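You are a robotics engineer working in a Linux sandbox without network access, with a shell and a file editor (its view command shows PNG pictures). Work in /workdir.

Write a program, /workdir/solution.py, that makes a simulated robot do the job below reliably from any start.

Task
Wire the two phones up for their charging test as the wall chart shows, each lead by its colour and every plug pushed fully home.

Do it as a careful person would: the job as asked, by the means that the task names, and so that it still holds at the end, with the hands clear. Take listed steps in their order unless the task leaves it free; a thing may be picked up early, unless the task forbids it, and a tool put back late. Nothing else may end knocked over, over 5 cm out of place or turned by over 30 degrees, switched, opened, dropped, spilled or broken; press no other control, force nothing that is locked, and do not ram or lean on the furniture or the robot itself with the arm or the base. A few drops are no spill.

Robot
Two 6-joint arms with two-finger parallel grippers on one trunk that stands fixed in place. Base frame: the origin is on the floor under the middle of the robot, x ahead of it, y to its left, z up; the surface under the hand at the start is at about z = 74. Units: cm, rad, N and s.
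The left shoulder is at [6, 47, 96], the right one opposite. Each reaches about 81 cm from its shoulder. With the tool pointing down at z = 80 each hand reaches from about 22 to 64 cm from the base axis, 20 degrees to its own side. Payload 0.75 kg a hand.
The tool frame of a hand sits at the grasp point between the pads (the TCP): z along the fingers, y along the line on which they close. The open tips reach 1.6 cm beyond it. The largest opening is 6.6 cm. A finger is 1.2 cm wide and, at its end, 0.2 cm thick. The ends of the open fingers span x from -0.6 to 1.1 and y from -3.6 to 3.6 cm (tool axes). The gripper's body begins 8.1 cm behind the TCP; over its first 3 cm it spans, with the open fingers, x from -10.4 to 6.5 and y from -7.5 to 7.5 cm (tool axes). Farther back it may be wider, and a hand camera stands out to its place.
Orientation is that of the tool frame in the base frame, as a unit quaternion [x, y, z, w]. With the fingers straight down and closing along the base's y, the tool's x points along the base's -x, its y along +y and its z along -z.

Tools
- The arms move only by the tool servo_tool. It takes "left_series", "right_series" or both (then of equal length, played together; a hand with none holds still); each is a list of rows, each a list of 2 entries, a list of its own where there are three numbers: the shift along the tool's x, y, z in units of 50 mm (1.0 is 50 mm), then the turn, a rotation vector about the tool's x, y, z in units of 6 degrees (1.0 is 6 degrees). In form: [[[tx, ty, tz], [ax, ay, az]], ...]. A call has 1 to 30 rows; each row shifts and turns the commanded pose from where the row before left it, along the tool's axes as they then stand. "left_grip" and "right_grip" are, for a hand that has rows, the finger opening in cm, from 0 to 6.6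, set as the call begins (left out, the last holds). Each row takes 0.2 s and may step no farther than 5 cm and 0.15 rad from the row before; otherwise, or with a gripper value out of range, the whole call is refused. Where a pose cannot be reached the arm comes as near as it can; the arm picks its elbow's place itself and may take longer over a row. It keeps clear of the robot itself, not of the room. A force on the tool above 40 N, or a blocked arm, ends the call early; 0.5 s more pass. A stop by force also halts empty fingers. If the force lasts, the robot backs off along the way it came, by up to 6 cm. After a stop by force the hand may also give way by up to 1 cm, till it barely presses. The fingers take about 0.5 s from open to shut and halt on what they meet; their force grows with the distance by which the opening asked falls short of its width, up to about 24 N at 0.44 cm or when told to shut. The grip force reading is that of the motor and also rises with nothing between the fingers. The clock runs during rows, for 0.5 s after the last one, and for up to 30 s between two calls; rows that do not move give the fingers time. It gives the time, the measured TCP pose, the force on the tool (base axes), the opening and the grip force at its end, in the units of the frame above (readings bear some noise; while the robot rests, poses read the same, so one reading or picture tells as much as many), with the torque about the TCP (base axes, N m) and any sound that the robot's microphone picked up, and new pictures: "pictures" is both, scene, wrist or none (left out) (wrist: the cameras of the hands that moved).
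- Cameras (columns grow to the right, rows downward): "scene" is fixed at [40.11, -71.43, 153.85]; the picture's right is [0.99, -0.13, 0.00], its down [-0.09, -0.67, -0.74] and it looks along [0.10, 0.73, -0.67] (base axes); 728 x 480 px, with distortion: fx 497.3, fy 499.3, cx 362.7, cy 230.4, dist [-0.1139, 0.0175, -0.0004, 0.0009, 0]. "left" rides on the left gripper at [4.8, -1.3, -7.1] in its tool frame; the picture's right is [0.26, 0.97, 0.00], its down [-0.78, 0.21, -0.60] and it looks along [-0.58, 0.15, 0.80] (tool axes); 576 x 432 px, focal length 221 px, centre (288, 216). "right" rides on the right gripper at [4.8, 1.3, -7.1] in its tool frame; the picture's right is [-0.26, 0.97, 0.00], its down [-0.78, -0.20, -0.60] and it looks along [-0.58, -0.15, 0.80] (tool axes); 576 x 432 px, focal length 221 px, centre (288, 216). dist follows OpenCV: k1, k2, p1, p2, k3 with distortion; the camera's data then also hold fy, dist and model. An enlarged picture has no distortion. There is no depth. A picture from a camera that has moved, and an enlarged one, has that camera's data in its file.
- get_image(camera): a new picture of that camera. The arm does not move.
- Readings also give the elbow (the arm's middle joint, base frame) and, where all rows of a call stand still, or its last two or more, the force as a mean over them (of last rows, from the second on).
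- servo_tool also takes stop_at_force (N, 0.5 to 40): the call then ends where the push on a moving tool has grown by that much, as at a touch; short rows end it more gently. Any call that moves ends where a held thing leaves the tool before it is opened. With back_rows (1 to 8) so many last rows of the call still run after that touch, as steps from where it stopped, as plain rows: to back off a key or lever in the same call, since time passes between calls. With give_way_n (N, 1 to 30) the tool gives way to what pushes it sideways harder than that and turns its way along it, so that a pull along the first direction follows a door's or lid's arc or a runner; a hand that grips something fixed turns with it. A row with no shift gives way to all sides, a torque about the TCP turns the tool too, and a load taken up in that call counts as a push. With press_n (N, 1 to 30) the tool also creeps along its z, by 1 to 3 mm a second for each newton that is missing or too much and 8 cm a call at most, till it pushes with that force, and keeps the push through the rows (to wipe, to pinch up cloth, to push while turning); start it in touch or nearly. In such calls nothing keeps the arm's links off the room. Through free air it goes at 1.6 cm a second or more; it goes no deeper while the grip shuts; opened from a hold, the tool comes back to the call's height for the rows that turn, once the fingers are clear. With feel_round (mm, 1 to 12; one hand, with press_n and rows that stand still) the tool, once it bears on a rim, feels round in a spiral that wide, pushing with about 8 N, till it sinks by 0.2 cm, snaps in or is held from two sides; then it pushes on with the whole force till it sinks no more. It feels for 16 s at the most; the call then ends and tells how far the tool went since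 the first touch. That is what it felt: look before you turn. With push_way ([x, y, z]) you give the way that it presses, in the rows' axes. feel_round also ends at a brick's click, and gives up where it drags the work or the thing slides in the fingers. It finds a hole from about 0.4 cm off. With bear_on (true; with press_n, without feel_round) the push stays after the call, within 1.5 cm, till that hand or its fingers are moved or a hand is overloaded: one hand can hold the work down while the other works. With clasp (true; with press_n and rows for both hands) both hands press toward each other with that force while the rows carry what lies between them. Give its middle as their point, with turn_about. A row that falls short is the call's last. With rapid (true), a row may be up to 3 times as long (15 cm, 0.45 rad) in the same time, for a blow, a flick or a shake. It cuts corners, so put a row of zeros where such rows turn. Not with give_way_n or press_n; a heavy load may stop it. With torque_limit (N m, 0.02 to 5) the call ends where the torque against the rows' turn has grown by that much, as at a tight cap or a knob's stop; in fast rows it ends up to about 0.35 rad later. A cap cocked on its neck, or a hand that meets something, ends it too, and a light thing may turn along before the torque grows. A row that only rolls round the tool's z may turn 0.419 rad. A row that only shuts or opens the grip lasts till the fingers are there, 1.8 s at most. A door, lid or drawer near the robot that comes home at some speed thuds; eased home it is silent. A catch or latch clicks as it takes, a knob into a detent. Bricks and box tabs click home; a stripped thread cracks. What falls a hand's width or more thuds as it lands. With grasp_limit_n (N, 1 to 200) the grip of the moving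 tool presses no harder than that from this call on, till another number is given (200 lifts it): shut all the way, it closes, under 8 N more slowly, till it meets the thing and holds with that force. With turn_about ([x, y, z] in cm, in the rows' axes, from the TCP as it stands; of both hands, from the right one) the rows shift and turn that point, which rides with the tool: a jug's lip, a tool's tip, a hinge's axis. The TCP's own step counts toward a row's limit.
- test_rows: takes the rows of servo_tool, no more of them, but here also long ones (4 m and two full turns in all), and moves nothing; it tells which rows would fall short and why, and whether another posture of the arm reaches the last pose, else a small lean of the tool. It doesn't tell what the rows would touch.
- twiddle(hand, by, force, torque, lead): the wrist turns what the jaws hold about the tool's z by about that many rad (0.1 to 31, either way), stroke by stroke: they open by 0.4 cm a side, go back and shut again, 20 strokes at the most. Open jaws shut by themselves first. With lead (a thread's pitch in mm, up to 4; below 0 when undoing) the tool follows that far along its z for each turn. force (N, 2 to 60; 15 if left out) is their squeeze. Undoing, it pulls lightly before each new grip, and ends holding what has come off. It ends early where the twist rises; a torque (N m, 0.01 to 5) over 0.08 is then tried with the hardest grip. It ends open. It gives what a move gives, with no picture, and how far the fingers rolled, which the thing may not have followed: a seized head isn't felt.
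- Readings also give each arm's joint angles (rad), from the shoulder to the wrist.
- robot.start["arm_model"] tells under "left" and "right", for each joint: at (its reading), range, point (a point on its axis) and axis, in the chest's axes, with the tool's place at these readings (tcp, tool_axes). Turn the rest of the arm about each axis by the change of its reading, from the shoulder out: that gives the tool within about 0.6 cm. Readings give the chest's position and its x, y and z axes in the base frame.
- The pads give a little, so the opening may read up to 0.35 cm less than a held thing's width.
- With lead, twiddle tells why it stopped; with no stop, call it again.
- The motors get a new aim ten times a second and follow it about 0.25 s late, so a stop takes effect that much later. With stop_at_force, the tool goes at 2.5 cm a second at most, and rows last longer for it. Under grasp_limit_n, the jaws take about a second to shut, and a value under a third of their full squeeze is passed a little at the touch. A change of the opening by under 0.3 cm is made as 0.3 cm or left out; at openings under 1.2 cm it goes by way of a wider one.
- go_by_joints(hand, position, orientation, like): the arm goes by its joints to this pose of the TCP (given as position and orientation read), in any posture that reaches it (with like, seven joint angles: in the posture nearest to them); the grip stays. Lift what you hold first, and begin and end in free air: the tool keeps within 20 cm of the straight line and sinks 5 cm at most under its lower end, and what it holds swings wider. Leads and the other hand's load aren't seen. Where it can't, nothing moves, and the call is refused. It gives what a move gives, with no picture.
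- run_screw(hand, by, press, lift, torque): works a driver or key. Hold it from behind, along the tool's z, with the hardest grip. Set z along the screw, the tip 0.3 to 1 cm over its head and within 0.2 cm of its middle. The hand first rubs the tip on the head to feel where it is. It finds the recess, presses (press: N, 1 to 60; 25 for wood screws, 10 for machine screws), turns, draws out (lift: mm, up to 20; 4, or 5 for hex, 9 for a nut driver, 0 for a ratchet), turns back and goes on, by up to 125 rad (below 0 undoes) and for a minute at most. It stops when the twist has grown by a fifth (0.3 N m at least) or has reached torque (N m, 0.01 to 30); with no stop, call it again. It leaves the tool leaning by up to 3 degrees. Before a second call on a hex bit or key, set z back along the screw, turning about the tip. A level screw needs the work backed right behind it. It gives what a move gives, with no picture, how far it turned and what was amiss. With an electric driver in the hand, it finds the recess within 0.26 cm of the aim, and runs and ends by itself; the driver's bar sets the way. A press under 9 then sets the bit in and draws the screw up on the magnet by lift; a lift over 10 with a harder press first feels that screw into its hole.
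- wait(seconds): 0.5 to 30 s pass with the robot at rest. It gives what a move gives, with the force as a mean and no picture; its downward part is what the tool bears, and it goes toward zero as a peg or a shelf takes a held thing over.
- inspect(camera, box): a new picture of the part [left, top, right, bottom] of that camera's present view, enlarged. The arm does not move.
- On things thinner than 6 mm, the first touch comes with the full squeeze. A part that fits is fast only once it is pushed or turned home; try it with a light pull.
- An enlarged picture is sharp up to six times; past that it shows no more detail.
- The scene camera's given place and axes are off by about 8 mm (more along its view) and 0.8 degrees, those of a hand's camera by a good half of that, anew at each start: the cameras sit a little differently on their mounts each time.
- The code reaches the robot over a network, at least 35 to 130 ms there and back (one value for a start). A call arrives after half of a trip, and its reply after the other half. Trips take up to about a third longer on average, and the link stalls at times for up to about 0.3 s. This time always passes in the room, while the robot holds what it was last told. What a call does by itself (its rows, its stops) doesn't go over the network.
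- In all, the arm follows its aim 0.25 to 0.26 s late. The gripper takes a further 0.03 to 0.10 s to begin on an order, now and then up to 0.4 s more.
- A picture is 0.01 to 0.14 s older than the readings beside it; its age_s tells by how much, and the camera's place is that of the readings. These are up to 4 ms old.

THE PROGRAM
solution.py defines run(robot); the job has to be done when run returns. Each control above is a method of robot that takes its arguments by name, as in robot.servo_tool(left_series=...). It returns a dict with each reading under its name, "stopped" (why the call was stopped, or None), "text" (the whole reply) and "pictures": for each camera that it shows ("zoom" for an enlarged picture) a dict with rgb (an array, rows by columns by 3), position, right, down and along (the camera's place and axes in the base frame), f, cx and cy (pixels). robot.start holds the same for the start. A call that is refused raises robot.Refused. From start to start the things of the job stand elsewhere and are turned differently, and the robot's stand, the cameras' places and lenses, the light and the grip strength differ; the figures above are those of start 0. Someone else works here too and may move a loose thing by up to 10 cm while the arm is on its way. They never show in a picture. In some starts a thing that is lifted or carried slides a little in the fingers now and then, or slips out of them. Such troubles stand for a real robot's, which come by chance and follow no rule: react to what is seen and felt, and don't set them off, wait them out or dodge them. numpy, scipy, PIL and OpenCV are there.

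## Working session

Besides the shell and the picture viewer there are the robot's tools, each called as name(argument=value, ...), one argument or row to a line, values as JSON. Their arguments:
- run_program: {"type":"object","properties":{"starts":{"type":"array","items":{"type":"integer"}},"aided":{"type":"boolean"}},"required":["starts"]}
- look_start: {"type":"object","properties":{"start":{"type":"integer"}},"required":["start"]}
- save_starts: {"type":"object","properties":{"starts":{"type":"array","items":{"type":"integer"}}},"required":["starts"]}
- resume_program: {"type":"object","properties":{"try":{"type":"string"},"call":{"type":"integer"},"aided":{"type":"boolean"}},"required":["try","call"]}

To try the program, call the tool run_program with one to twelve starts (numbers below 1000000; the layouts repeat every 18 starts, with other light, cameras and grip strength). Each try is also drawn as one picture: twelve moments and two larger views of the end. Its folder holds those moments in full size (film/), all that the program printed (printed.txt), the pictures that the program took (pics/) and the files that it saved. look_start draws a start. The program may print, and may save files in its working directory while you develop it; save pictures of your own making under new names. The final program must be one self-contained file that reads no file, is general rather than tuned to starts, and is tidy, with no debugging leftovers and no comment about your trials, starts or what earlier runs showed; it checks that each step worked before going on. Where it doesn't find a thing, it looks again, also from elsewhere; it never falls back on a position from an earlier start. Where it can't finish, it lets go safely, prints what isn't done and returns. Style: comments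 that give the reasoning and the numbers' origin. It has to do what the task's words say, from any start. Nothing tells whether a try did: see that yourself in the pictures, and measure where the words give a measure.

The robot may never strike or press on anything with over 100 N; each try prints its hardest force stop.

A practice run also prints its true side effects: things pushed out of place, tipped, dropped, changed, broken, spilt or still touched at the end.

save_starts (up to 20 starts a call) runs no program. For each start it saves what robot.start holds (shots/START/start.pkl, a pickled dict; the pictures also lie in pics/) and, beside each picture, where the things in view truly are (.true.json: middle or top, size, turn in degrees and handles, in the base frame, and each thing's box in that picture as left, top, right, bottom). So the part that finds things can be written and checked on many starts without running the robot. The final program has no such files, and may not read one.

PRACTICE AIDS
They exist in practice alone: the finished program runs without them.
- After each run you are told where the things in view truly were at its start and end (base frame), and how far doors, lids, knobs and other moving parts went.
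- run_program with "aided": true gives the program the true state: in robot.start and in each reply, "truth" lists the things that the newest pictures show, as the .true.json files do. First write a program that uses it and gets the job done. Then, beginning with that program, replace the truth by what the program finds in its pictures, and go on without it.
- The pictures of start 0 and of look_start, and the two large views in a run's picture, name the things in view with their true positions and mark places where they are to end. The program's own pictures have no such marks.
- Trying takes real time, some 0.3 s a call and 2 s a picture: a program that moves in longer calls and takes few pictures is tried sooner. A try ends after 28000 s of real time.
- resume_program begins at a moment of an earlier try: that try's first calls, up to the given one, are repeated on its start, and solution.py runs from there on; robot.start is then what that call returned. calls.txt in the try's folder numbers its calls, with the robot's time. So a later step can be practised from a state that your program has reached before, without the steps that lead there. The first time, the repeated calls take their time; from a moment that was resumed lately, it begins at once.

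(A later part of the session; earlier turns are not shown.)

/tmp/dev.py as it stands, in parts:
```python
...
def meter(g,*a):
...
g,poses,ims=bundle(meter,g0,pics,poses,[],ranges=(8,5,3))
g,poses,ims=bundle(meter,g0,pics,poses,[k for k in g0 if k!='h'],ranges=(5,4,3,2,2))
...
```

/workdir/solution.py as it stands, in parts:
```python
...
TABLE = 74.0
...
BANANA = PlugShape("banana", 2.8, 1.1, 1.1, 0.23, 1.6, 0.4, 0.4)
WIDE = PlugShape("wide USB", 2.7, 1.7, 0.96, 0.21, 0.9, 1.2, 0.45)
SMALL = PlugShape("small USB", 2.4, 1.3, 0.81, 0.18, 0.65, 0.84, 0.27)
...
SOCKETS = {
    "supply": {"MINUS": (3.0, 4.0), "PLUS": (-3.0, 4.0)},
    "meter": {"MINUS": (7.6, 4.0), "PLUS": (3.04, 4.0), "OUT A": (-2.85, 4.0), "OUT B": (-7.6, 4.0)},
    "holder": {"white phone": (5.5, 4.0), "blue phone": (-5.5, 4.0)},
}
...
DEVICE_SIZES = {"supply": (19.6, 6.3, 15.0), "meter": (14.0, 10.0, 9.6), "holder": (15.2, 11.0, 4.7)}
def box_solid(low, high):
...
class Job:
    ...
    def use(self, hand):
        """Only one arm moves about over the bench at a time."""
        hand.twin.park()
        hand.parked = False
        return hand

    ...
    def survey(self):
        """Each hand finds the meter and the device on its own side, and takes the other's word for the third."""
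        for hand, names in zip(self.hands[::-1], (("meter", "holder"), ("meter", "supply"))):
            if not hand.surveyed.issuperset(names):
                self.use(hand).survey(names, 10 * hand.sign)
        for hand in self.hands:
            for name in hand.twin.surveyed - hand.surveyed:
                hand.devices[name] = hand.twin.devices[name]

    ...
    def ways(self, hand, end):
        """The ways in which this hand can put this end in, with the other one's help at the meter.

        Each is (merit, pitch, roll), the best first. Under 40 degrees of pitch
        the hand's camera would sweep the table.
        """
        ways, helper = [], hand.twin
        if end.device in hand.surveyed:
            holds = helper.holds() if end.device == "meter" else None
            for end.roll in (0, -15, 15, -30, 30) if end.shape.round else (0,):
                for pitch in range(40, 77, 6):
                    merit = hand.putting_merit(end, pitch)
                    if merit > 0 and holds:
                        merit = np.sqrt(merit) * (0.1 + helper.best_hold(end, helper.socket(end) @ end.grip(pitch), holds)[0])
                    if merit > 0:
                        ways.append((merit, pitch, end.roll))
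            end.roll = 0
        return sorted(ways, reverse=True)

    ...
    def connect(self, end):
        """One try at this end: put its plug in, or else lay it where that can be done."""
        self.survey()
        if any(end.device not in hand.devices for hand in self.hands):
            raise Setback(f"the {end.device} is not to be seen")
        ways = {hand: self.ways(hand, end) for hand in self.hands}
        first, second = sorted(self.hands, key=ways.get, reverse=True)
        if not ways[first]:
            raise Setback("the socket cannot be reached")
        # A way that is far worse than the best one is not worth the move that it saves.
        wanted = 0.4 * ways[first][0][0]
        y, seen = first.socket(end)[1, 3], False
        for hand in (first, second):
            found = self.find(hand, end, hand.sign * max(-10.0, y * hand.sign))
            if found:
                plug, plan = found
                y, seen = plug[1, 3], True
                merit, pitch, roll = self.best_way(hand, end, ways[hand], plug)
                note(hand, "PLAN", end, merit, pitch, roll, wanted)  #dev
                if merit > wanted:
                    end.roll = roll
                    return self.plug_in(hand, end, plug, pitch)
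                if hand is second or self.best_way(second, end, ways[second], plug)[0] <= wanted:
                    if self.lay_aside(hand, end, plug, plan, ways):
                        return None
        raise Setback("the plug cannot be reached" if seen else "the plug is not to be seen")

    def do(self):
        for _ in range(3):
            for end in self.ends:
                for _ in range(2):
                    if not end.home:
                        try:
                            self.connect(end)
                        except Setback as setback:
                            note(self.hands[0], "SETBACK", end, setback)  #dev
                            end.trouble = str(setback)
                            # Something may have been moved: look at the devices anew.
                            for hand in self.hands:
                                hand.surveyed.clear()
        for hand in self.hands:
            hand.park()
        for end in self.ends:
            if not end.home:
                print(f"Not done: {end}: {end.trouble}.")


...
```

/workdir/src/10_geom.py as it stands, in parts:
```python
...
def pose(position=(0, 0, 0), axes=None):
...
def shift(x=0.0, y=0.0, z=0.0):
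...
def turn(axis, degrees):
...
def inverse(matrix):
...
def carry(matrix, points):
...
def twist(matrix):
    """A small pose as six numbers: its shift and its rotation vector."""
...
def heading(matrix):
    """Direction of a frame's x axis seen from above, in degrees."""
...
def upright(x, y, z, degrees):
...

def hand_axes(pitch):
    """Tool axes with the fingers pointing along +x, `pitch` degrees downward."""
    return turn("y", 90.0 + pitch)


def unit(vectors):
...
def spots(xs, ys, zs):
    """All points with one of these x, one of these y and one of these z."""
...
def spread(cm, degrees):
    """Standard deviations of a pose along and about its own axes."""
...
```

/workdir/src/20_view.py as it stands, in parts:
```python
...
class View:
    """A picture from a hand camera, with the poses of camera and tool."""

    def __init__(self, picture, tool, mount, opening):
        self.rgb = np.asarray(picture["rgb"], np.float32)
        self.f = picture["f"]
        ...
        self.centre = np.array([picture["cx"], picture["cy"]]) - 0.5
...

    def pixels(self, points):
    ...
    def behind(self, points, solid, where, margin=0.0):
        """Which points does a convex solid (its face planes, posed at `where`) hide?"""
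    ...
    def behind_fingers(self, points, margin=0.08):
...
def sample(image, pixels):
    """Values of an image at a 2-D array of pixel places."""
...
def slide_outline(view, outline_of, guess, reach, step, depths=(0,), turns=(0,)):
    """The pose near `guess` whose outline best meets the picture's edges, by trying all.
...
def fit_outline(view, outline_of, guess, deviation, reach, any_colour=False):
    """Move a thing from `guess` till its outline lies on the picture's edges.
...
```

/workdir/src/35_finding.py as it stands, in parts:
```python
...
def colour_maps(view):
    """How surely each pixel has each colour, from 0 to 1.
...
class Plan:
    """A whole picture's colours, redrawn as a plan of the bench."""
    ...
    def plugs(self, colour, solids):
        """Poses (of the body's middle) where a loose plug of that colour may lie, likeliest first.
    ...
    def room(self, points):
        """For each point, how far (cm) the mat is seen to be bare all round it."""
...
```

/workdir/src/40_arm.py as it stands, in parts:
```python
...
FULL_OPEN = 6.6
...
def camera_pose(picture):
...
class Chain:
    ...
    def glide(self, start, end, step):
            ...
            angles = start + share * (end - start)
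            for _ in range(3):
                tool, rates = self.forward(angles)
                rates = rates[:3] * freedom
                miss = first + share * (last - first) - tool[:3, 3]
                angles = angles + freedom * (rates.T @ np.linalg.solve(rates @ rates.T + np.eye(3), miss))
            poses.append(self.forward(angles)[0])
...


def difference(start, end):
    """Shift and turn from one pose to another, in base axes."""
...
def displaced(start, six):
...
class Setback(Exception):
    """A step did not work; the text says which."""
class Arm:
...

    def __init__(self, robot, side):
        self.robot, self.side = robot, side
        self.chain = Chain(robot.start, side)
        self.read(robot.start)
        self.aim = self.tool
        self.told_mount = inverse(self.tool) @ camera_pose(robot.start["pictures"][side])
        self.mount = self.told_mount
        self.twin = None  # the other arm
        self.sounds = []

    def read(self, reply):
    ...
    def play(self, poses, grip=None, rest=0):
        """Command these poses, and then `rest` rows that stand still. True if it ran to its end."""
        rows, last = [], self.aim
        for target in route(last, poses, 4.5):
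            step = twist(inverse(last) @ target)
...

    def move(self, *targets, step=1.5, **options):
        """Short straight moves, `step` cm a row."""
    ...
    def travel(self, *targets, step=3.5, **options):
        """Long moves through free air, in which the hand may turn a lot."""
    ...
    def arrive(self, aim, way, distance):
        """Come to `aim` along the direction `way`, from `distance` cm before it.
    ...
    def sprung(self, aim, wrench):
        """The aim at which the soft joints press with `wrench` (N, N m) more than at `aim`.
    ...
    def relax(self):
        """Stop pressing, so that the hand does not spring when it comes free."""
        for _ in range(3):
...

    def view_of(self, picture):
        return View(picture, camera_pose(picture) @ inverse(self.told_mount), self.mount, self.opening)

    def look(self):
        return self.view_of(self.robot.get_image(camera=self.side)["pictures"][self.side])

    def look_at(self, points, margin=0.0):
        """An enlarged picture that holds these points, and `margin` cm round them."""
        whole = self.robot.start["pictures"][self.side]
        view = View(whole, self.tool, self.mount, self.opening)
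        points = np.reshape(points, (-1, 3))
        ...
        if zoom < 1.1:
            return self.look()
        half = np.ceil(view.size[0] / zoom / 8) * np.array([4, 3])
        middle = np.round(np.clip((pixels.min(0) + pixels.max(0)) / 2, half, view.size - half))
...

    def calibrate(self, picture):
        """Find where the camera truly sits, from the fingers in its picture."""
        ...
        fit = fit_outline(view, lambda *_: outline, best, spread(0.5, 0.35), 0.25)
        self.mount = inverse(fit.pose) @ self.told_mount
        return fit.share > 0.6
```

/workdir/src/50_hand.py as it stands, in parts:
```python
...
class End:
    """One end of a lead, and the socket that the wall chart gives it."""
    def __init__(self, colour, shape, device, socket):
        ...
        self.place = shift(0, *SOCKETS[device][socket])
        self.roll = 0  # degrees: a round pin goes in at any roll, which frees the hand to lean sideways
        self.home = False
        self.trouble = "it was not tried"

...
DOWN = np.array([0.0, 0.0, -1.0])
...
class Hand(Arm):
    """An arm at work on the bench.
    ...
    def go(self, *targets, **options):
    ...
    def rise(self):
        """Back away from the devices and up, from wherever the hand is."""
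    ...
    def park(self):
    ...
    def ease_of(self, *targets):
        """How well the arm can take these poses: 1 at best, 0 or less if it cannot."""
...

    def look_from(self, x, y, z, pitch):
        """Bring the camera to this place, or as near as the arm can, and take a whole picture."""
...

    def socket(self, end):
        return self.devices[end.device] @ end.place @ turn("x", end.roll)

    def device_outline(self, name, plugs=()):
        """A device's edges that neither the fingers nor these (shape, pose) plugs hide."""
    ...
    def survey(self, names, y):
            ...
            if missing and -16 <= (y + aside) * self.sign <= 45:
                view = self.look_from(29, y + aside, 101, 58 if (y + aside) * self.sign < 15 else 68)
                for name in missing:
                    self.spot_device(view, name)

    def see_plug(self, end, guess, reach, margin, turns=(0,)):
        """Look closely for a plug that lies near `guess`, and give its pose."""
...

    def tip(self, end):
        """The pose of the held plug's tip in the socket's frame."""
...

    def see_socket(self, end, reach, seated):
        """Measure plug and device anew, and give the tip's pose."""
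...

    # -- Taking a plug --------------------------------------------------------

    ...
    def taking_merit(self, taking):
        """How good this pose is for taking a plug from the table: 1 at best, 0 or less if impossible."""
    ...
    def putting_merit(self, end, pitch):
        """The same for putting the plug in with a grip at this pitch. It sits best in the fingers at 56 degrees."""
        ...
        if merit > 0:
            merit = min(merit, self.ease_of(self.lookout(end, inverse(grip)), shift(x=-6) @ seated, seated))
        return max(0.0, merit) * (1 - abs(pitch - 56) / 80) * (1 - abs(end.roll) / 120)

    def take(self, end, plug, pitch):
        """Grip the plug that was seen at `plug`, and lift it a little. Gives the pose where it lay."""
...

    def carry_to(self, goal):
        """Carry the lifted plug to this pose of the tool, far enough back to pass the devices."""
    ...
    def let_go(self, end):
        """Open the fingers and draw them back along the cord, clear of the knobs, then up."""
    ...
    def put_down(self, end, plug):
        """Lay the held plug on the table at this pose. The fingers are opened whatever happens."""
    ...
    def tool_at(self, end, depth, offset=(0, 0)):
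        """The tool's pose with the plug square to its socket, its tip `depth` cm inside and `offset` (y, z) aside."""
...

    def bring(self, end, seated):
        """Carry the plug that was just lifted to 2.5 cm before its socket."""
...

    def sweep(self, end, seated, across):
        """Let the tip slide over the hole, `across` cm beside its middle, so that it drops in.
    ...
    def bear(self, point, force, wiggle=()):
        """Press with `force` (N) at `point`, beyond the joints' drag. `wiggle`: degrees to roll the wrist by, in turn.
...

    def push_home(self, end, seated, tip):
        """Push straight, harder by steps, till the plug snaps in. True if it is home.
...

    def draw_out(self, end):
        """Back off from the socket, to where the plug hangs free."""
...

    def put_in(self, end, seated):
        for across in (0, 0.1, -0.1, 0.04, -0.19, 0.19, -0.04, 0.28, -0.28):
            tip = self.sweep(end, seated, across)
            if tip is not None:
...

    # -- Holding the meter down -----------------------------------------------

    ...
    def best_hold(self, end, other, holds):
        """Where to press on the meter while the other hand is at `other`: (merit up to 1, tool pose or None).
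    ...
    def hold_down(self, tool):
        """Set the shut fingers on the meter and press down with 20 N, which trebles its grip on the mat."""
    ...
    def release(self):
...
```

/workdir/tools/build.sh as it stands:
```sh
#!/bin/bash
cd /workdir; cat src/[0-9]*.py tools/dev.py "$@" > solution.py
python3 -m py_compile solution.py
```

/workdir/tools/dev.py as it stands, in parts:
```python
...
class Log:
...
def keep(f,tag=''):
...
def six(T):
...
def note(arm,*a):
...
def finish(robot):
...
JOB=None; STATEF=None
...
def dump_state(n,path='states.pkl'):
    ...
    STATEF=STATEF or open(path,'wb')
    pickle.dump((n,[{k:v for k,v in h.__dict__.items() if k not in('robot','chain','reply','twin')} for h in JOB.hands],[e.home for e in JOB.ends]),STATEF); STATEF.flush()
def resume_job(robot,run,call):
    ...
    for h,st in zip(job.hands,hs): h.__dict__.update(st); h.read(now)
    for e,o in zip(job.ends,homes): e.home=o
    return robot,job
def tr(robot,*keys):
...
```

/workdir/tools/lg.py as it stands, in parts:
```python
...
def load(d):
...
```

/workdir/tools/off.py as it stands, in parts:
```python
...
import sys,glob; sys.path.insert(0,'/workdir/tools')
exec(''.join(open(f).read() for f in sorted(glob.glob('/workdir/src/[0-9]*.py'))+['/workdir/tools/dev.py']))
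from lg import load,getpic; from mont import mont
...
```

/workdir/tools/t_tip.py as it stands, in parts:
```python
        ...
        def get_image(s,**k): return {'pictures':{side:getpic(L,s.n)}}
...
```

View /workdir/view/a.png

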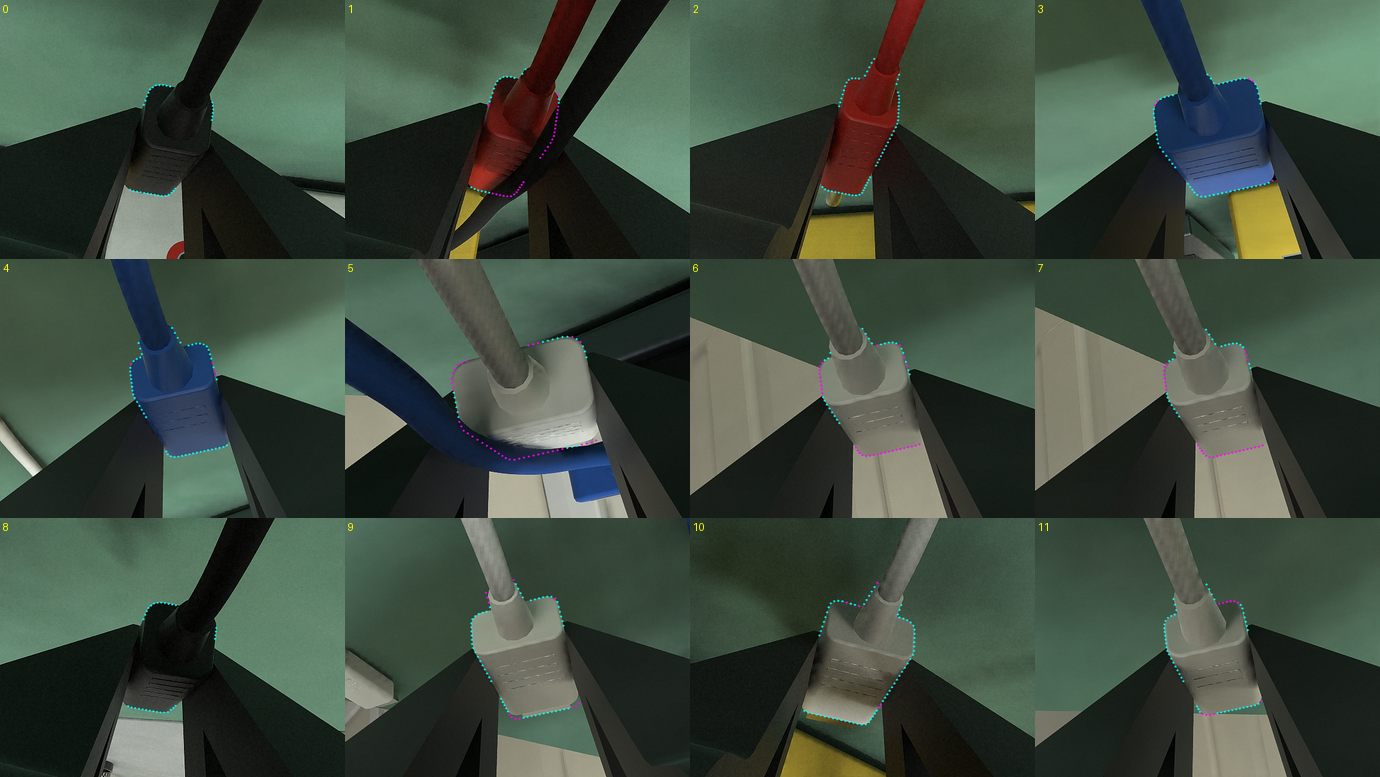

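```bash
cd /workdir
python3 - <<'E'
p='src/20_view.py'; s=open(p).read()
s=s.replace('''    def __init__(self, picture, tool, mount, opening):
        self.rgb''','''    def __init__(self, picture, tool, mount, opening):
        self.rgb''')
open(p,'w').write(s)

p='src/40_arm.py'; s=open(p).read()
s=s.replace('''        self.twin = None  # the other arm
''','''        self.mend = np.eye(4)  # what the readings are known to be off by, as long as the arm stays where it is
        self.twin = None  # the other arm
''')
s=s.replace('''        rows, last = [], self.aim
''','''        rows, last, self.mend = [], self.aim, np.eye(4)
''')
s=s.replace('''        return View(picture, camera_pose(picture) @ inverse(self.told_mount), self.mount, self.opening)

    def look(self):
        return self.view_of(self.robot.get_image(camera=self.side)["pictures"][self.side])
''','''        return View(picture, self.mend @ camera_pose(picture) @ inverse(self.told_mount), self.mount, self.opening)

    def picture(self):
        return self.robot.get_image(camera=self.side)["pictures"][self.side]
''')
s=s.replace("view = View(whole, self.tool, self.mount, self.opening)","view = View(whole, self.mend @ self.tool, self.mount, self.opening)")
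s=s.replace("            return self.look()\n","            return self.view_of(self.picture())\n")
s=s.replace('''        self.mount = inverse(fit.pose) @ self.told_mount
        return fit.share > 0.6
''','''        self.mount = inverse(fit.pose) @ self.told_mount
''')
open(p,'w').write(s)

p='src/10_geom.py'; s=open(p).read()
s=s.replace('''def hand_axes(pitch):''','''def nearest(points, others):
    """For each point, how far off the nearest of the others is, seen from above."""
    return np.linalg.norm(points[..., None, :2] - others[:, :2], axis=-1).min(-1)


def hand_axes(pitch):''')
open(p,'w').write(s)

p='src/35_finding.py'; s=open(p).read()
s+='''

def crowded(view, shape, where):
    """Does another cord lie where the fingers would come down beside this plug, or on it?"""
    asides = np.linspace(0.25, 0.95, 5) + shape.width / 2
    points = carry(where, spots(np.linspace(-0.4 - shape.length, -0.2, 16), np.r_[asides, -asides], 0))
    points = points[~view.behind(points, shape.solids["body"], where, 0.15) & ~view.behind_fingers(points)]
    bare = sample(colour_maps(view)["mat"], view.pixels(points)[None]) > 0.4 if len(points) else True
    return np.mean(bare) < 0.95 or overlaid(view, shape, where)


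def overlaid(view, shape, where):
    """Does a cord lie across the plug? Its top is of one colour; light and shade vary that by 0.2 (logs) at most."""
    points = carry(where, spots(np.linspace(0.25 - shape.length, -0.3, 12), np.linspace(-0.3, 0.3, 7) * shape.width,
                                shape.height / 2))
    points = points[~view.behind_fingers(points, 0.05) & ~view.behind(points, shape.solids["sleeve"], where, 0.05)]
    if len(points) < 20:
        return False
    logs = np.log(sample(cv2.GaussianBlur(view.rgb, (0, 0), 2), view.pixels(points)[None])[0] + 12)
    logs -= np.median(logs, axis=0)
    return np.percentile(np.abs(logs - 0.6 * logs.mean(1, keepdims=True)).max(1), 85) > 0.36
'''
open(p,'w').write(s)

p='src/50_hand.py'; s=open(p).read()
s=s.replace('''        self.roll = 0  # degrees: a round pin goes in at any roll, which frees the hand to lean sideways
        self.home = False
''','''        self.partner = None  # the lead's other end
        self.roll = 0  # degrees: a round pin goes in at any roll, which frees the hand to lean sideways
        self.hand, self.pitch = None, None  # how it was put in
        self.home = False
        self.moves, self.setbacks = 0, 0
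''')
a=s.index('    def look_from('); b=s.index('    def socket(self, end)')
s=s[:a]+'''    def look_from(self, x, y, z, axes):
        """Bring the camera to this place, or as near as the arm can, and give its whole picture."""
        self.rise()
        for nearer in (0, 5, 10, 15, 20):
            target = pose((x - nearer / 2, y + nearer * self.sign, z) - carry(axes, self.mount[:3, 3]), axes[:3, :3])
            if self.ease_of(target) > 0.1:
                self.travel(target, rest=2, grip=FULL_OPEN)
                break
        return self.picture()

    def level(self, name):
        """A device's pose, set level on the table."""
        return upright(*self.devices[name][:2, 3], TABLE, heading(self.devices[name]))

    def look_down(self, x, y):
        """A view from high above (x, y), set right by the device that shows best in it.

        From up there the readings misplace things by up to 3 cm. The camera is
        mounted 15 degrees askew, which the hand's roll takes out.
        """
        picture = self.look_from(x, y, 111, hand_axes(93) @ turn("z", 15 * self.sign))
        view, most = self.view_of(picture), 40
        for name in self.surveyed:
            outline_of = self.device_outline(name)
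            guess = slide_outline(view, outline_of, self.devices[name], 4.0, 0.3, (-2, 0, 2), (-4, 0, 4))
            fit = fit_outline(view, outline_of, guess, spread(1.5, 4), 0.5)
            keep(fit); note(self, "above", name, six(inverse(self.devices[name]) @ fit.pose), fit.share, fit.count)  #dev
            if fit.share > 0.6 and fit.count > most:
                self.mend, most = self.level(name) @ inverse(fit.pose), fit.count
        return self.view_of(picture)

'''+s[b:]
s=s.replace('''                view = self.look_from(29, y + aside, 101, 58 if (y + aside) * self.sign < 15 else 68)
''','''                axes = hand_axes(58 if (y + aside) * self.sign < 15 else 68)
                view = self.view_of(self.look_from(29, y + aside, 101, axes))
''')
a=s.index('    def see_plug('); b=s.index('    def tip(self, end)')
s=s[:a]+'''    def see_plug(self, end, guess, reach, turns=(0,)):
        """Look closely for a plug that lies within `reach` cm of `guess`, and give its pose."""
        view = self.look_at(carry(guess, end.shape.box), reach + 0.2)
        depth = min(reach, 2.0)
        start = slide_outline(view, end.outline, guess, reach, min(0.17, reach / 14), (-depth, 0, depth), turns)
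        fit = fit_outline(view, end.outline, start, spread(1.0, (4, 4, 8)), 0.3)
        fit = fit_outline(view, end.outline, fit.pose, spread(0.3, 3), 0.06, any_colour=True)
        keep(fit); note(self, "plug", six(fit.pose), "off", (fit.pose - guess)[:3, 3], fit.share, fit.count)  #dev
        if fit.share < 0.55 or fit.count < 25:
            raise Setback("the plug is not where it was")
        return fit.pose

    def see_held(self, end, outline_of, reach, view):
        """Measure anew how the plug sits in the fingers."""
        # The pads give by about 0.12 cm.
        if abs(self.opening - (end.shape.width - 0.12)) > 0.2:
            note(self, "opening", self.opening)  #dev
            raise Setback("the plug is not in the fingers")
        guess = view.tool @ self.held
        # Between flat pads the plug can only slide along them and pivot.
        trust = spread((reach, reach / 5, reach), (4 * reach, 12 * reach, 4 * reach))
        fit = fit_outline(view, outline_of, guess, trust, 0.15, any_colour=True)
        if fit.share < 0.7:
            for degrees in (0, -12, 12, -24, 24):
                pivoted = guess @ shift(x=-1.6) @ turn("y", degrees) @ shift(x=1.6)
                start = slide_outline(view, outline_of, pivoted, 0.5, 0.05, (-0.5, 0, 0.5))
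                wider = np.maximum(trust, spread((0.4, 0, 0.4), (0, 6, 0)))
                other = fit_outline(view, outline_of, start, wider, 0.2, any_colour=True)
                if other.share > max(0.7, fit.share + 0.1) and other.count > fit.count:
                    fit = other
        keep(fit)  #dev
        if fit.share < 0.5 or fit.count < 12:
            note(self, "held lost", fit.share, fit.count)  #dev
            raise Setback("the plug cannot be made out in the fingers")
        change = inverse(self.held) @ inverse(view.tool) @ fit.pose  #dev
        if np.abs(twist(change) * [1, 1, 1, 3, 3, 3]).max() > 0.12 or fit.share < 0.75: note(self, "held change", six(change), fit.share, fit.count, self.opening)  #dev
        self.held = inverse(view.tool) @ fit.pose

'''+s[b:]
a=s.index('    def see_socket('); b=s.index('    # -- Taking a plug')
s=s[:a]+'''    def front(self, end):
        """The part of the device's front round this end's socket."""
        return carry(self.devices[end.device] @ end.place, spots(0, (-8, 8), (-3.8, 3.0)))

    def see_device(self, view, name, reach, plugs):
        """Renew a device's pose, which is known to `reach` cm, from a close view past these (shape, pose) plugs."""
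        outline_of, guess = self.device_outline(name, plugs), self.devices[name]
        start = slide_outline(view, outline_of, guess, reach, reach / 10, np.linspace(-reach, reach, 5),
                              (-4, 0, 4) if reach > 1.5 else (0,))
        fit = fit_outline(view, outline_of, start, spread(reach, 0.5 + 1.2 * reach), max(0.15, reach / 4))
        keep(fit); self.fit = (round(fit.share, 2), fit.count)  #dev
        if fit.share > 0.55 and fit.count >= 8:
            self.devices[name] = fit.pose
        elif fit.count > 30 * fit.share or reach > 1.5:
            note(self, "socket lost", fit.share, fit.count)  #dev
            raise Setback("the device is not where it was")

    def plugs_in(self, name):
        return [(end.shape, self.socket(end)) for end in self.ends if end.home and end.device == name]

    def see_socket(self, end, reach):
        """Measure the held plug and the device anew, and give the tip's pose."""
        view = self.look_at(np.vstack([carry(self.tool @ self.held, end.shape.box), self.front(end)]))
        self.see_held(end, end.outline_at_socket, 0.15, view)
        self.see_device(view, end.device, reach, self.plugs_in(end.device) + [(end.shape, view.tool @ self.held)])
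        tip = self.tip(end)
        note(self, "tip", six(tip), self.fit)  #dev
        return tip

    def see_seated(self, end):
        """Look at a plug that was put in. Gives its pose in the socket's frame, or None if it is gone."""
        self.rise()
        hover = self.hover(self.socket(end) @ end.grip(end.pitch))
        self.go(shift(z=3) @ hover, hover, rest=2, grip=FULL_OPEN)
        view = self.look_at(self.front(end), 1.5)
        self.see_device(view, end.device, 2.5, self.plugs_in(end.device))
        view = self.look_at(carry(self.socket(end), end.shape.box), 2.5)
        self.see_device(view, end.device, 0.2, self.plugs_in(end.device))
        fits = []
        # Its tip keeps the plug at the socket; it may stand out, sag or lean.
        for out, sag, lean in [(0, 0, 0), *spots((0.1, 0.5 * end.shape.tip), (0, -15), (-14, 0, 14))]:
            guess = self.socket(end) @ turn("z", lean) @ turn("y", sag) @ shift(x=-out)
            fits.append(fit_outline(view, end.outline_at_socket, guess, spread((0.4, 0.06, 0.06), (3, 6, 6)), 0.25, True))
            if fits[-1].share > 0.85:
                break
        fit = max(fits, key=lambda fit: fit.share)
        keep(fit); note(self, "SEATED", end, six(inverse(self.socket(end)) @ fit.pose), fit.share, fit.count, self.fit)  #dev
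        return inverse(self.socket(end)) @ fit.pose if fit.share > 0.55 else None

'''+s[b:]
a=s.index('    def take(self'); b=s.index('    def carry_to(')
s=s[:a]+'''    def grasp(self, end, plug, pitch, lying=True):
        """Shut the fingers on the plug that was seen at `plug`. Gives the pose where it was."""
        grip = end.grip(pitch)
        hover = self.hover(plug @ grip)
        self.rise()
        self.go(shift(z=8) @ hover, hover, rest=2, grip=end.shape.width + 1.8)
        plug = self.see_plug(end, plug, 3.4, (-8, 0, 8))
        aim = shift(z=2.2) @ plug @ grip
        for attempt in range(4):
            if not self.arrive(aim, DOWN, 3.0):
                raise Setback("the arm was held up on its way to the plug")
            plug = self.see_plug(end, plug, 0.8)
            ahead, aside, above = (inverse(plug) @ self.tool)[:3, 3] - grip[:3, 3]
            note(self, "take", six(inverse(plug) @ self.tool @ inverse(grip)), self.load[:3])  #dev
            # More than 8 N upward is the table, or a cord under the fingers: it is no use to aim lower.
            down = self.load[2] > 8
            if attempt and abs(ahead) < 0.3 and abs(aside) < 0.4 and (abs(above) < 0.3 or down and above < 0.55):
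                break
            # Aimed a little into the table, so that it stops the fingers at the right height.
            height = above + 0.15 if down else -0.2 if lying else 0.0
            aim = displaced(self.aim, difference(self.tool, shift(z=height) @ plug @ grip))
        self.held = inverse(self.tool) @ plug
        self.held[1, 3] = 0
        self.play([], grip=0, rest=5)
        return plug

    def check_grip(self, end):
        view = self.look_at(carry(self.tool @ self.held, end.shape.box), 0.6)
        self.see_held(end, end.outline, 0.6, view)
        if overlaid(view, end.shape, view.tool @ self.held):
            raise Setback("another cord lies across the plug")

    def lift(self, back=0.0):
        """Take the gripped plug off the table, first drawing it `back` cm out from under what may lie on it."""
        self.relax()
        out = pose(-back * (self.tool @ self.held)[:3, 0]) @ self.aim
        self.move(shift(z=0.8) @ self.aim, shift(z=1.0) @ out, shift(z=3.2) @ out, step=1.0, rest=2)

'''+s[b:]
s=s.replace('def bring(self, end, seated):','def bring(self, end):').replace(', seated)',')').replace('(end, seated, ','(end, ').replace('(self, end, seated, ','(self, end, ')
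s=s.replace('def __init__(self, robot, side):\n        super().__init__(robot, side)\n','def __init__(self, robot, side, ends):\n        super().__init__(robot, side)\n        self.ends = ends\n')
a=s.index('    def push_home('); b=s.index('    def draw_out(')
s=s[:a]+'''    def push_home(self, end, tip):
        """Push straight, harder by steps, till the plug snaps in. True if it is home.

        A plug snaps at 13 to 16 N, and the supply and the holder slide at about
        17. The wiggle takes off some friction, and leaning down adds to their grip.
        """
        self.pressing, self.sounds, start = self.drag - self.load, [], self.socket(end)
        for force in (7, 10, 11.5, 13, 14, 15, 16, 17, 18.5, 20, 22):
            # In the hole's mouth the tip is steered to the middle.
            axes = self.socket(end)[:3, :3]
            sideways = -axes[:, 1:] @ unit(tip[1:3, 3]) if tip[0, 3] < 0.25 else DOWN
            went = self.bear(carry(self.socket(end), tip[:3, 3]), force * axes[:, 0] + 2.0 * sideways, (3, -3, 3, -3))
            snapped = any("snap" in sound for sound in self.sounds)
            if snapped:
                self.relax()
            tip = self.see_socket(end, 0.5)
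            slid = (inverse(start) @ self.socket(end))[0, 3]
            note(self, "push", force, tip[:3, 3], self.socket(end)[:3, :3].T @ (self.load - self.drag)[:3], "slid", slid, snapped)  #dev
            # Short of the snap, a plug stands out by 0.2 cm or more.
            if snapped or (force >= 15 and tip[0, 3] > end.shape.tip - 0.05):
                self.relax()
                return tip[0, 3] > end.shape.tip - 0.3
            if slid > 1.2:
                raise Setback("the device slides away before the plug is home")
            if not went or (force >= 10 and tip[0, 3] < 0.15):
                break
        return False

'''+s[b:]
a=s.index('    def put_in('); b=s.index('    # -- Holding the meter down')
s=s[:a]+'''    def put_in(self, end):
        for across in (0, 0.1, -0.1, 0.04, -0.19, 0.19, -0.04, 0.28, -0.28):
            tip = self.sweep(end, across)
            if tip is not None and self.push_home(end, tip):
                return
            self.draw_out(end)
            self.see_socket(end, 0.6)
        raise Setback("the plug does not go in")

    def put_back_in(self, end):
        """Set a plug that has worked loose square again and push it home, or else put it in anew."""
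        tip = self.see_socket(end, 0.6)
        self.move(displaced(self.aim, difference(self.tool, self.tool_at(end, tip[0, 3]))), step=0.5, rest=2)
        self.drag = np.zeros(6)
        if not self.push_home(end, self.see_socket(end, 0.6)):
            self.draw_out(end)
            self.see_socket(end, 0.6)
            self.put_in(end)

'''+s[b:]
s=s.replace('''        """Stop pressing''','''        """Stop pressing''')
open(p,'w').write(s)
p='src/40_arm.py'; s=open(p).read()
s=s.replace('''        for _ in range(3):
            self.move(self.sprung(self.aim, self.load), rest=2)
            if np.linalg.norm(self.load[:3]) < 4:
                break
''','''        for _ in range(3):
            if np.linalg.norm(self.load[:3]) > 5:
                self.move(self.sprung(self.aim, self.load), rest=2)
''')
open(p,'w').write(s)
E
cat > src/55_overview.py <<'E'


# ---------------------------------------------------------------------------
# The bench from above: which plug should go in next, and where one can wait.
# ---------------------------------------------------------------------------

CORD = 37.0  # its length between the plugs' sleeves


def bow(first, second):
    """Points along a lead whose plugs are at these poses. The cord is stiff and takes a smooth bow."""
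    tails = [carry(plug, (-3.5, 0, 0)) for plug in (first, second)]
    out = 0.6 * np.sqrt(max(CORD ** 2 - np.sum((tails[0] - tails[1]) ** 2), 100))
    t = np.linspace(0, 1, 40)[:, None]
    return ((1 - t) ** 3 * tails[0] + 3 * t * (1 - t) ** 2 * (tails[0] - out * first[:3, 0])
            + 3 * t ** 2 * (1 - t) * (tails[1] - out * second[:3, 0]) + t ** 3 * tails[1])


def waist(plug):
    """Where the fingers take a plug."""
    return carry(plug, (-1.6, 0, 0))


class Overview:
    """The loose plugs as a hand sees them from above.

    The cord of a plug that is in hangs over the bench, and a finger that
    presses it down levers that plug loose. So no plug should be left to lie
    where another one's cord will hang.
    """

    def __init__(self, hand, x, y):
        self.hand = hand
        self.devices = {name: hand.level(name) for name in hand.devices}
        self.plan = Plan(hand.look_down(x, y))
        self.plugs = {}  # poses by end
        self.crowded = {}  # by end: is another cord in the fingers' way?
        waiting = [end for end in hand.ends if not end.home and end.device in self.devices]
        for colour in {end.colour for end in waiting}:
            ends = sorted((end for end in waiting if end.colour == colour), key=lambda end: self.socket(end)[1, 3])
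            found = self.loose_plugs(ends[0], y)
            for rank, end in enumerate(ends):
                fitting = sorted((plug for plug in found if plug[0] is end.shape), key=lambda plug: plug[1][1, 3])
                if fitting:
                    # Of two banana plugs the left one goes to the left socket, so the lead isn't twisted.
                    _, self.plugs[end], self.crowded[end] = (
                        fitting[rank] if len(fitting) == len(ends) == 2
                        else min(fitting, key=lambda plug: abs(plug[1][1, 3] - self.socket(end)[1, 3])))

    def socket(self, end):
        return self.devices[end.device] @ end.place

    def for_hand(self, hand, where):
        """A pose of this overview as that hand's readings would have it. Both hands know the meter."""
        if hand is self.hand or "meter" not in self.devices:
            return where
        return hand.level("meter") @ inverse(self.devices["meter"]) @ where

    def loose_plugs(self, end, y):
        """The plugs of this end's colour near y, each checked in an enlarged picture: (shape, pose, crowded)."""
        solids = [(box_solid((-0.8, -half - 0.8, 0), (depth + 0.8, half + 0.8, height + 0.5)), self.devices[name])
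                  for name, (depth, half, height) in DEVICE_SIZES.items() if name in self.devices]
        solids += [(box_solid((-4.5, -1.6, -1.5), (0, 1.6, 1.5)), self.socket(other))
                   for other in self.hand.ends if other.home]
        found = []
        for middle in self.plan.plugs(end.colour, solids)[:4]:
            if abs(middle[1, 3] - y) < 30 and len(found) < 2 - end.partner.home:
                view, fits = self.hand.look_at(carry(middle, spots((-3, 3), (-3, 3), 0))), {}
                for rival in {end.shape: end, end.partner.shape: end.partner}.values():
                    guess = middle @ shift(x=rival.shape.length / 2)
                    start = slide_outline(view, rival.outline, guess, 0.8, 0.08, (-2, 0, 2), range(-12, 13, 6))
                    fits[rival.shape] = fit_outline(view, rival.outline, start, spread(1.0, (3, 3, 8)), 0.3)
                shape, fit = max(fits.items(), key=lambda item: item[1].share)
                keep(fit); note(self.hand, "loose", end.colour, shape.name, six(fit.pose), [round(f.share, 2) for f in fits.values()], fit.count, crowded(view, shape, fit.pose), overlaid(view, shape, fit.pose))  #dev
                if fit.share > 0.55 and fit.count > 45:
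                    lying = upright(*fit.pose[:2, 3], TABLE + shape.height / 2, heading(fit.pose))
                    found.append((shape, lying, crowded(view, shape, fit.pose)))
        return found

    def course(self, end):
        """Points under this end's cord, once the plug is in."""
        socket = self.socket(end)
        far = self.plugs.get(end.partner, self.socket(end.partner) if end.partner.device in self.devices else socket)
        return np.vstack([carry(socket, spots(-np.arange(13.0), 0, 0)), bow(socket, far)])

    def covered_by(self, end):
        """The other leads' plugs that this end's cord would hang over, unless they were moved twice already."""
        return [other for other, plug in self.plugs.items()
                if other.colour != end.colour and other.moves < 2 and nearest(waist(plug), self.course(end)) < 3.0]

    def side(self, end):
        """1 if this end goes to the left of its partner, else -1."""
        order = list(SOCKETS)
        return 1 if order.index(end.device) < order.index(end.partner.device) else -1

    def hindrance(self, end):
        """0 if this end can go in now. Worst of all is to carry it across its own lead."""
        crossing = (end.partner in self.plugs
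                    and self.side(end) * (self.socket(end)[1, 3] - self.plugs[end.partner][1, 3]) < 5)
        return 6 * crossing + 2 * (self.crowded[end] and end.moves < 2) + len(self.covered_by(end))

    def spots_for(self, end, pull, shunned=()):
        """Poses at which this end's plug can wait, the best first.

        They are bare all round, off the cords of the `shunned` ends and near to
        where it lies; `pull` (0 to 1) says how far nearness to its socket counts instead.
        """
        plug, socket = self.plugs[end], self.socket(end)
        places = spots(np.arange(34, 50.0), np.arange(-42, 43.0), plug[2, 3])
        waists = places - (1.6, 0, 0)
        worth = np.min([self.plan.room(waists) - 1.2] + [self.plan.room(waists + (x, 0, 0)) for x in (-2.5, 3)], axis=0)
        worth = 2 * np.minimum(worth, 1.8)
        for other in self.hand.ends:
            if other.colour != end.colour and (other.home or other in shunned):
                worth += np.minimum(nearest(waists, self.course(other)), 4.5)
        if end.partner in self.plugs:
            worth += np.clip(self.side(end) * (places[:, 1] - self.plugs[end.partner][1, 3]), -4, 4)
        worth -= (1 - 0.7 * pull) * np.linalg.norm(places - plug[:3, 3], axis=1) / 6
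        worth -= pull * np.abs(places[:, 1] - socket[1, 3]) / 12
        return [upright(*places[index], heading(socket)) for index in np.argsort(-worth)[:300:3]]
E
cat > src/60_job.py <<'E'


# ---------------------------------------------------------------------------
# The job.
# ---------------------------------------------------------------------------


def wall_chart():
    """The leads' ends in pairs, each with its socket."""
    ends = [End("red", BANANA, "meter", "PLUS"), End("red", BANANA, "supply", "PLUS"),
            End("black", BANANA, "supply", "MINUS"), End("black", BANANA, "meter", "MINUS"),
            End("blue", WIDE, "meter", "OUT B"), End("blue", SMALL, "holder", "blue phone"),
            End("white", WIDE, "meter", "OUT A"), End("white", SMALL, "holder", "white phone")]
    for index, end in enumerate(ends):
        end.partner = ends[index ^ 1]
    return ends


# Each hand watches over the leads between the meter and the device on its own side.
OWN_DEVICE = {"left": "supply", "right": "holder"}
MOST_SETBACKS = 6


class Job:
    def __init__(self, robot):
        self.ends = wall_chart()
        self.hands = [Hand(robot, side, self.ends) for side in ("left", "right")]
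        for hand, twin in zip(self.hands, self.hands[::-1]):
            hand.twin = twin
            hand.calibrate(robot.start["pictures"][hand.side])
        self.watcher = self.hands[0]  # the hand on whose side the work goes on
        self.end = None  # the end in hand

    def use(self, hand):
        """Only one arm moves about over the bench at a time."""
        hand.twin.park()
        hand.parked = False
        return hand

    def waiting(self):
        return [end for end in self.ends if not end.home and end.setbacks < MOST_SETBACKS]

    # -- Choosing -------------------------------------------------------------

    def survey(self):
        """Each hand finds the meter and the device on its own side, and takes the other's word for the third."""
        for hand in (self.watcher.twin, self.watcher):
            names = {"meter", OWN_DEVICE[hand.side]}
            if not hand.surveyed >= names:
                self.use(hand).survey(sorted(names), 10 * hand.sign)
        for hand in self.hands:
            for name in hand.twin.surveyed - hand.surveyed:
                hand.devices[name] = hand.twin.devices[name]

    def options(self, hand):
        """The waiting ends on this hand's side whose plugs it sees: (hindrance, end, overview)."""
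        ends = [end for end in self.waiting() if OWN_DEVICE[hand.side] in (end.device, end.partner.device)]
        known = [hand.devices[name][1, 3] for name in ("meter", OWN_DEVICE[hand.side]) if name in hand.devices]
        for x, aside in ((39.5, 0), (46, 0), (32, 0), (42, -14), (42, 14)) if ends and known else ():
            # Two thirds of the way from the meter to the other device, which then shows between the fingers.
            overview = Overview(self.use(hand), x, (known[0] + 2 * known[-1]) / 3 + (aside - 2) * hand.sign)
            seen = [end for end in ends if end in overview.plugs]
            if seen:
                note(hand, "OPTIONS", [(e.colour, e.device, int(overview.hindrance(e))) for e in seen])  #dev
                return [(overview.hindrance(end) + 0.6 * end.setbacks, end, overview) for end in seen]
        for end in ends:
            end.setbacks += 2
            end.trouble = "the plug or its device is not to be seen"
        return []

    def ways(self, hand, end):
        """The ways in which this hand can put this end in, with the other one's help at the meter.

        Each is (merit, pitch, roll), the best first. Under 40 degrees of pitch
        the hand's camera would sweep the table.
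        """
        ways, helper = [], hand.twin
        if end.device in hand.surveyed:
            holds = helper.holds() if end.device == "meter" else None
            for roll in (0, -15, 15, -30, 30) if end.shape.round else (0,):
                end.roll = roll
                for pitch in range(40, 77, 6):
                    merit = hand.putting_merit(end, pitch)
                    if merit > 0 and holds:
                        hold_merit, _ = helper.best_hold(end, helper.socket(end) @ end.grip(pitch), holds)
                        merit = np.sqrt(merit) * (0.1 + hold_merit)
                    if merit > 0:
                        ways.append((merit, pitch, roll))
            end.roll = 0
        return sorted(ways, reverse=True)

    def best_way(self, end, ways, overview, plug):
        """Of both hands' ways, the best for a plug that lies at `plug`: (merit, hand, pitch, roll)."""
        best = (0.0, None, 0, 0)
        for hand in self.hands:
            where, takings = overview.for_hand(hand, plug), {}
            for merit, pitch, roll in ways[hand]:
                if merit > best[0]:
                    if pitch not in takings:
                        takings[pitch] = np.sqrt(max(0.0, hand.taking_merit(where @ end.grip(pitch))))
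                    if merit * takings[pitch] > best[0]:
                        best = (merit * takings[pitch], hand, pitch, roll)
        return best

    # -- Doing ----------------------------------------------------------------

    def seat(self, hand, end, push):
        """Run `push` on the held plug, with the other hand on the meter if it goes there, and let go."""
        helper, hold = hand.twin, None
        if end.device == "meter":
            _, hold = helper.best_hold(end, helper.socket(end) @ inverse(hand.held), helper.holds())
        try:
            if hold is not None:
                helper.hold_down(hold)
            push(end)
            end.home, end.hand = True, hand
        finally:
            if not end.home:
                hand.draw_out(end)
            if hold is not None:
                helper.release()
        hand.let_go(end)

    def plug_in(self, hand, end, overview):
        plug = overview.for_hand(hand, overview.plugs[end])
        try:
            plug = self.use(hand).grasp(end, plug, end.pitch)
            hand.lift()
            hand.check_grip(end)
            hand.bring(end)
            self.seat(hand, end, hand.put_in)
        finally:
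            if hand.held is not None:
                # A bare spot gives the next try a better start.
                places = (overview.for_hand(hand, place) for place in overview.spots_for(end, 0))
                hand.put_down(end, next((place for place in places
                                         if hand.taking_merit(place @ end.grip(end.pitch)) > 0.1), plug))

    def lay_aside(self, end, overview, places, will_do=lambda place: True):
        """Move a plug to the first of these places that will do, with whichever hand can."""
        self.end = end
        end.moves += 1
        grips = [(hand, pitch) for hand in (overview.hand, overview.hand.twin) for pitch in (64, 56, 76, 88, 48, 40)
                 if hand.taking_merit(overview.for_hand(hand, overview.plugs[end]) @ end.grip(pitch)) > 0.05]
        for place in filter(will_do, places):
            for hand, pitch in grips:
                plug, goal = (overview.for_hand(hand, where) for where in (overview.plugs[end], place))
                if hand.taking_merit(goal @ end.grip(pitch)) > 0.1:
                    note(hand, "ASIDE", end, six(plug), six(goal), pitch)  #dev
                    try:
                        goal[2, 3] = self.use(hand).grasp(end, plug, pitch)[2, 3]
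                        hand.lift(3.0 if overview.crowded[end] else 0.0)
                    finally:
                        if hand.held is not None:
                            hand.put_down(end, goal)
                    return
        raise Setback("the plug cannot be reached")

    def connect(self, end, overview):
        """Put this end's plug in, or else clear the way for that."""
        self.end, covered = end, overview.covered_by(end)
        if overview.crowded[end] and end.moves < 2:
            return self.lay_aside(end, overview, overview.spots_for(end, 0))
        if covered:
            return self.lay_aside(covered[0], overview, overview.spots_for(covered[0], 0, (end, end.partner)))
        ways = {hand: self.ways(hand, end) for hand in self.hands}
        ideal = max((way[0] for way in sum(ways.values(), [])), default=0)
        merit, hand, end.pitch, end.roll = self.best_way(end, ways, overview, overview.plugs[end])
        note(overview.hand, "PLAN", end, merit, hand and hand.side, end.pitch, end.roll, ideal)  #dev
        # A way that is far worse than the ideal one is not worth the move that it saves.
        if merit > 0.4 * ideal / (1 + end.moves):
            return self.plug_in(hand, end, overview)
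        if not ideal or end.moves > 4:
            raise Setback("the socket cannot be reached with the plug")
        end.roll = 0

        def will_do(place):
            # Let go, the plug swings away from its partner by up to 40 degrees as the lead straightens.
            return all(self.best_way(end, ways, overview, place @ turn("z", degrees * overview.side(end)))[0] > 0.5 * ideal
                       for degrees in (0, 35))
        return self.lay_aside(end, overview, overview.spots_for(end, 1), will_do)

    def step(self):
        """Do the least hindered end, staying on one side of the bench while that goes well."""
        self.survey()
        options = []
        for hand in (self.watcher, self.watcher.twin):
            if not any(option[0] == 0 for option in options):
                options += self.options(hand)
        if options:
            _, end, overview = min(options, key=lambda option: option[0])
            self.watcher = overview.hand
            self.connect(end, overview)

    def check(self, end):
        """Look whether this plug is still home and square, and push it home again if it is not. True if it was."""
        self.end, hand = end, self.use(end.hand)
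        seen = hand.see_seated(end)
        if seen is not None and seen[0, 3] > -0.18 and seen[0, 0] > np.cos(np.radians(9)):
            return True
        end.home, end.trouble = False, "it has come loose"
        end.setbacks += 1
        if seen is not None:
            try:
                hand.grasp(end, hand.socket(end) @ seen, end.pitch, lying=False)
                hand.check_grip(end)
                self.seat(hand, end, hand.put_back_in)
            finally:
                if hand.held is not None:
                    hand.draw_out(end)
                    hand.put_down(end, hand.level(end.device) @ shift(-8, end.place[1, 3], end.shape.height / 2))
        return False

    def attempt(self, action, *arguments):
        """Run one step. After a setback the devices are sought anew, as one of them may have been moved."""
        self.end = None
        try:
            return action(*arguments)
        except Setback as setback:
            note(self.hands[0], "SETBACK", self.end, setback)  #dev
            for end in [self.end] if self.end else self.waiting():
                end.setbacks += 1
                end.trouble = str(setback)
            for hand in self.hands:
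                hand.surveyed.clear()
            return False

    def do(self):
        for _ in range(4):
            while self.waiting():
                self.attempt(self.step)
            seated = sorted((end for end in self.ends if end.home),
                            key=lambda end: (end.hand.parked, end.hand.socket(end)[1, 3]))
            doubtful = [end for end in seated if not self.attempt(self.check, end)]
            if not doubtful:
                break
        for hand in self.hands:
            hand.park()
        for end in self.ends:
            if not end.home or end in doubtful:
                print(f"Not done: {end}: {end.trouble}.")


def run(robot):
    robot = Log(robot)  #dev
    Job(robot).do()
    finish(robot)  #dev
E
python3 - <<'E'
p='/workdir/tools/dev.py'; s=open(p).read()
s=s.replace("""if k not in('robot','chain','reply','twin')} for h in JOB.hands],[e.home for e in JOB.ends])""","""if k not in('robot','chain','reply','twin','ends')} for h in JOB.hands],[(e.home,e.roll,e.hand and e.hand.side,e.pitch,e.moves) for e in JOB.ends])""")
s=s.replace("    for e,o in zip(job.ends,homes): e.home=o\n","    for e,o in zip(job.ends,homes): e.home,e.roll,side,e.pitch,e.moves=o; e.hand=side and job.hands[side=='right']\n")
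open(p,'w').write(s)
E
bash tools/build.sh; python3 -m pyflakes solution.py 2>&1 | head; grep -n "seated" src/50_hand.py; sed -n '/def calibrate/,$p' src/40_arm.py | tail -8
```

```text
python3.13: No module named pyflakes
264:    def see_seated(self, end):
299:        seated = self.socket(end) @ grip
301:        merit = min(1.0, self.clearance(seated) / 0.7, self.clearance(shift(x=-2) @ seated, HAND_BALLS[BULKY]) / 2.0)
303:            merit = min(merit, self.ease_of(self.lookout(end, inverse(grip)), shift(x=-6) @ seated))
        pixels, normals = normals_in(view, outline.points + shifts, outline.tangents)
        level = np.log(cv2.GaussianBlur(view.rgb.mean(2), (0, 0), 1.5) + 10)
        contrast = sample(level, pixels + 2.5 * normals) - sample(level, pixels - 2.5 * normals)
        best = pose(shifts[np.clip(contrast, -0.5, 0.5).sum(1).argmax(), 0])
        fit = fit_outline(view, lambda *_: outline, best, spread(0.5, 0.35), 0.25)
        self.mount = inverse(fit.pose) @ self.told_mount
```

```bash
cd /workdir && python3 - <<'E'
p='src/50_hand.py'; s=open(p).read()
s=s.replace("shift(x=-6) @ seated))","shift(x=-6) @ seated, seated))")
open(p,'w').write(s)
p='src/55_overview.py'; s=open(p).read()
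s=s.replace("for colour in {end.colour for end in waiting}:","for colour in sorted({end.colour for end in waiting}):")
open(p,'w').write(s)
p='src/60_job.py'; s=open(p).read()
s=s.replace("""        self.end, hand = end, self.use(end.hand)
""","""        self.survey()
        self.end, hand = end, self.use(end.hand)
""")
open(p,'w').write(s)
E
cat > tools/lint.py <<'E'
"""poor man's lint: undefined / unused global names, long lines"""
import ast,sys,builtins
src=open(sys.argv[1]).read(); T=ast.parse(src)
defs=set(dir(builtins)); 
for n in ast.walk(T):
    if isinstance(n,(ast.FunctionDef,ast.ClassDef)): defs.add(n.name)
    elif isinstance(n,ast.Name) and isinstance(n.ctx,ast.Store): defs.add(n.id)
    elif isinstance(n,ast.arg): defs.add(n.arg)
    elif isinstance(n,(ast.Import,ast.ImportFrom)): defs|={(a.asname or a.name).split('.')[0] for a in n.names}
    elif isinstance(n,ast.ExceptHandler) and n.name: defs.add(n.name)
used={n.id for n in ast.walk(T) if isinstance(n,ast.Name) and isinstance(n.ctx,ast.Load)}; attrs={n.attr for n in ast.walk(T) if isinstance(n,ast.Attribute) and isinstance(n.ctx,ast.Load)}
print('undefined',used-defs)
print('unused',[n.name for n in ast.walk(T) if isinstance(n,(ast.FunctionDef,ast.ClassDef)) and n.name not in used|attrs and not n.name.startswith('__')],[t.id for n in T.body if isinstance(n,ast.Assign) for t in ast.walk(n.targets[0]) if isinstance(t,ast.Name) and t.id not in used])
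print('attrs never read',{n.attr for n in ast.walk(T) if isinstance(n,ast.Attribute) and isinstance(n.ctx,ast.Store)}-attrs)
have={n.attr for n in ast.walk(T) if isinstance(n,ast.Attribute) and isinstance(n.ctx,ast.Store)}|defs
print('self-attrs undefined',{n.attr for n in ast.walk(T) if isinstance(n,ast.Attribute) and isinstance(n.value,ast.Name) and n.value.id in('self','hand','end','overview','helper','fit','view','other')}-have)
for f in ast.walk(T):
    if isinstance(f,ast.FunctionDef):
        u={n.id for n in ast.walk(f) if isinstance(n,ast.Name) and isinstance(n.ctx,ast.Load)}
        un=({n.id for n in ast.walk(f) if isinstance(n,ast.Name) and isinstance(n.ctx,ast.Store)}|{a.arg for a in f.args.args})-u-{'_','self'}
        if un: print(' unused in',f.name,un)
print('long',[i+1 for i,l in enumerate(src.split('\n')) if len(l)>120 and '#dev' not in l])
E
cat > tools/final.sh <<'E'
#!/bin/bash
cd /workdir; cat src/[0-9]*.py | grep -v '#dev$' > ${1:-solution.py}; python3 -m py_compile ${1:-solution.py}; python3 tools/lint.py ${1:-solution.py}
E
bash tools/final.sh /tmp/final.py; bash tools/build.sh
```

```text
undefined set()
unused [] []
attrs never read set()
self-attrs undefined set()
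long [696, 1151, 1167, 1228, 1715]
```

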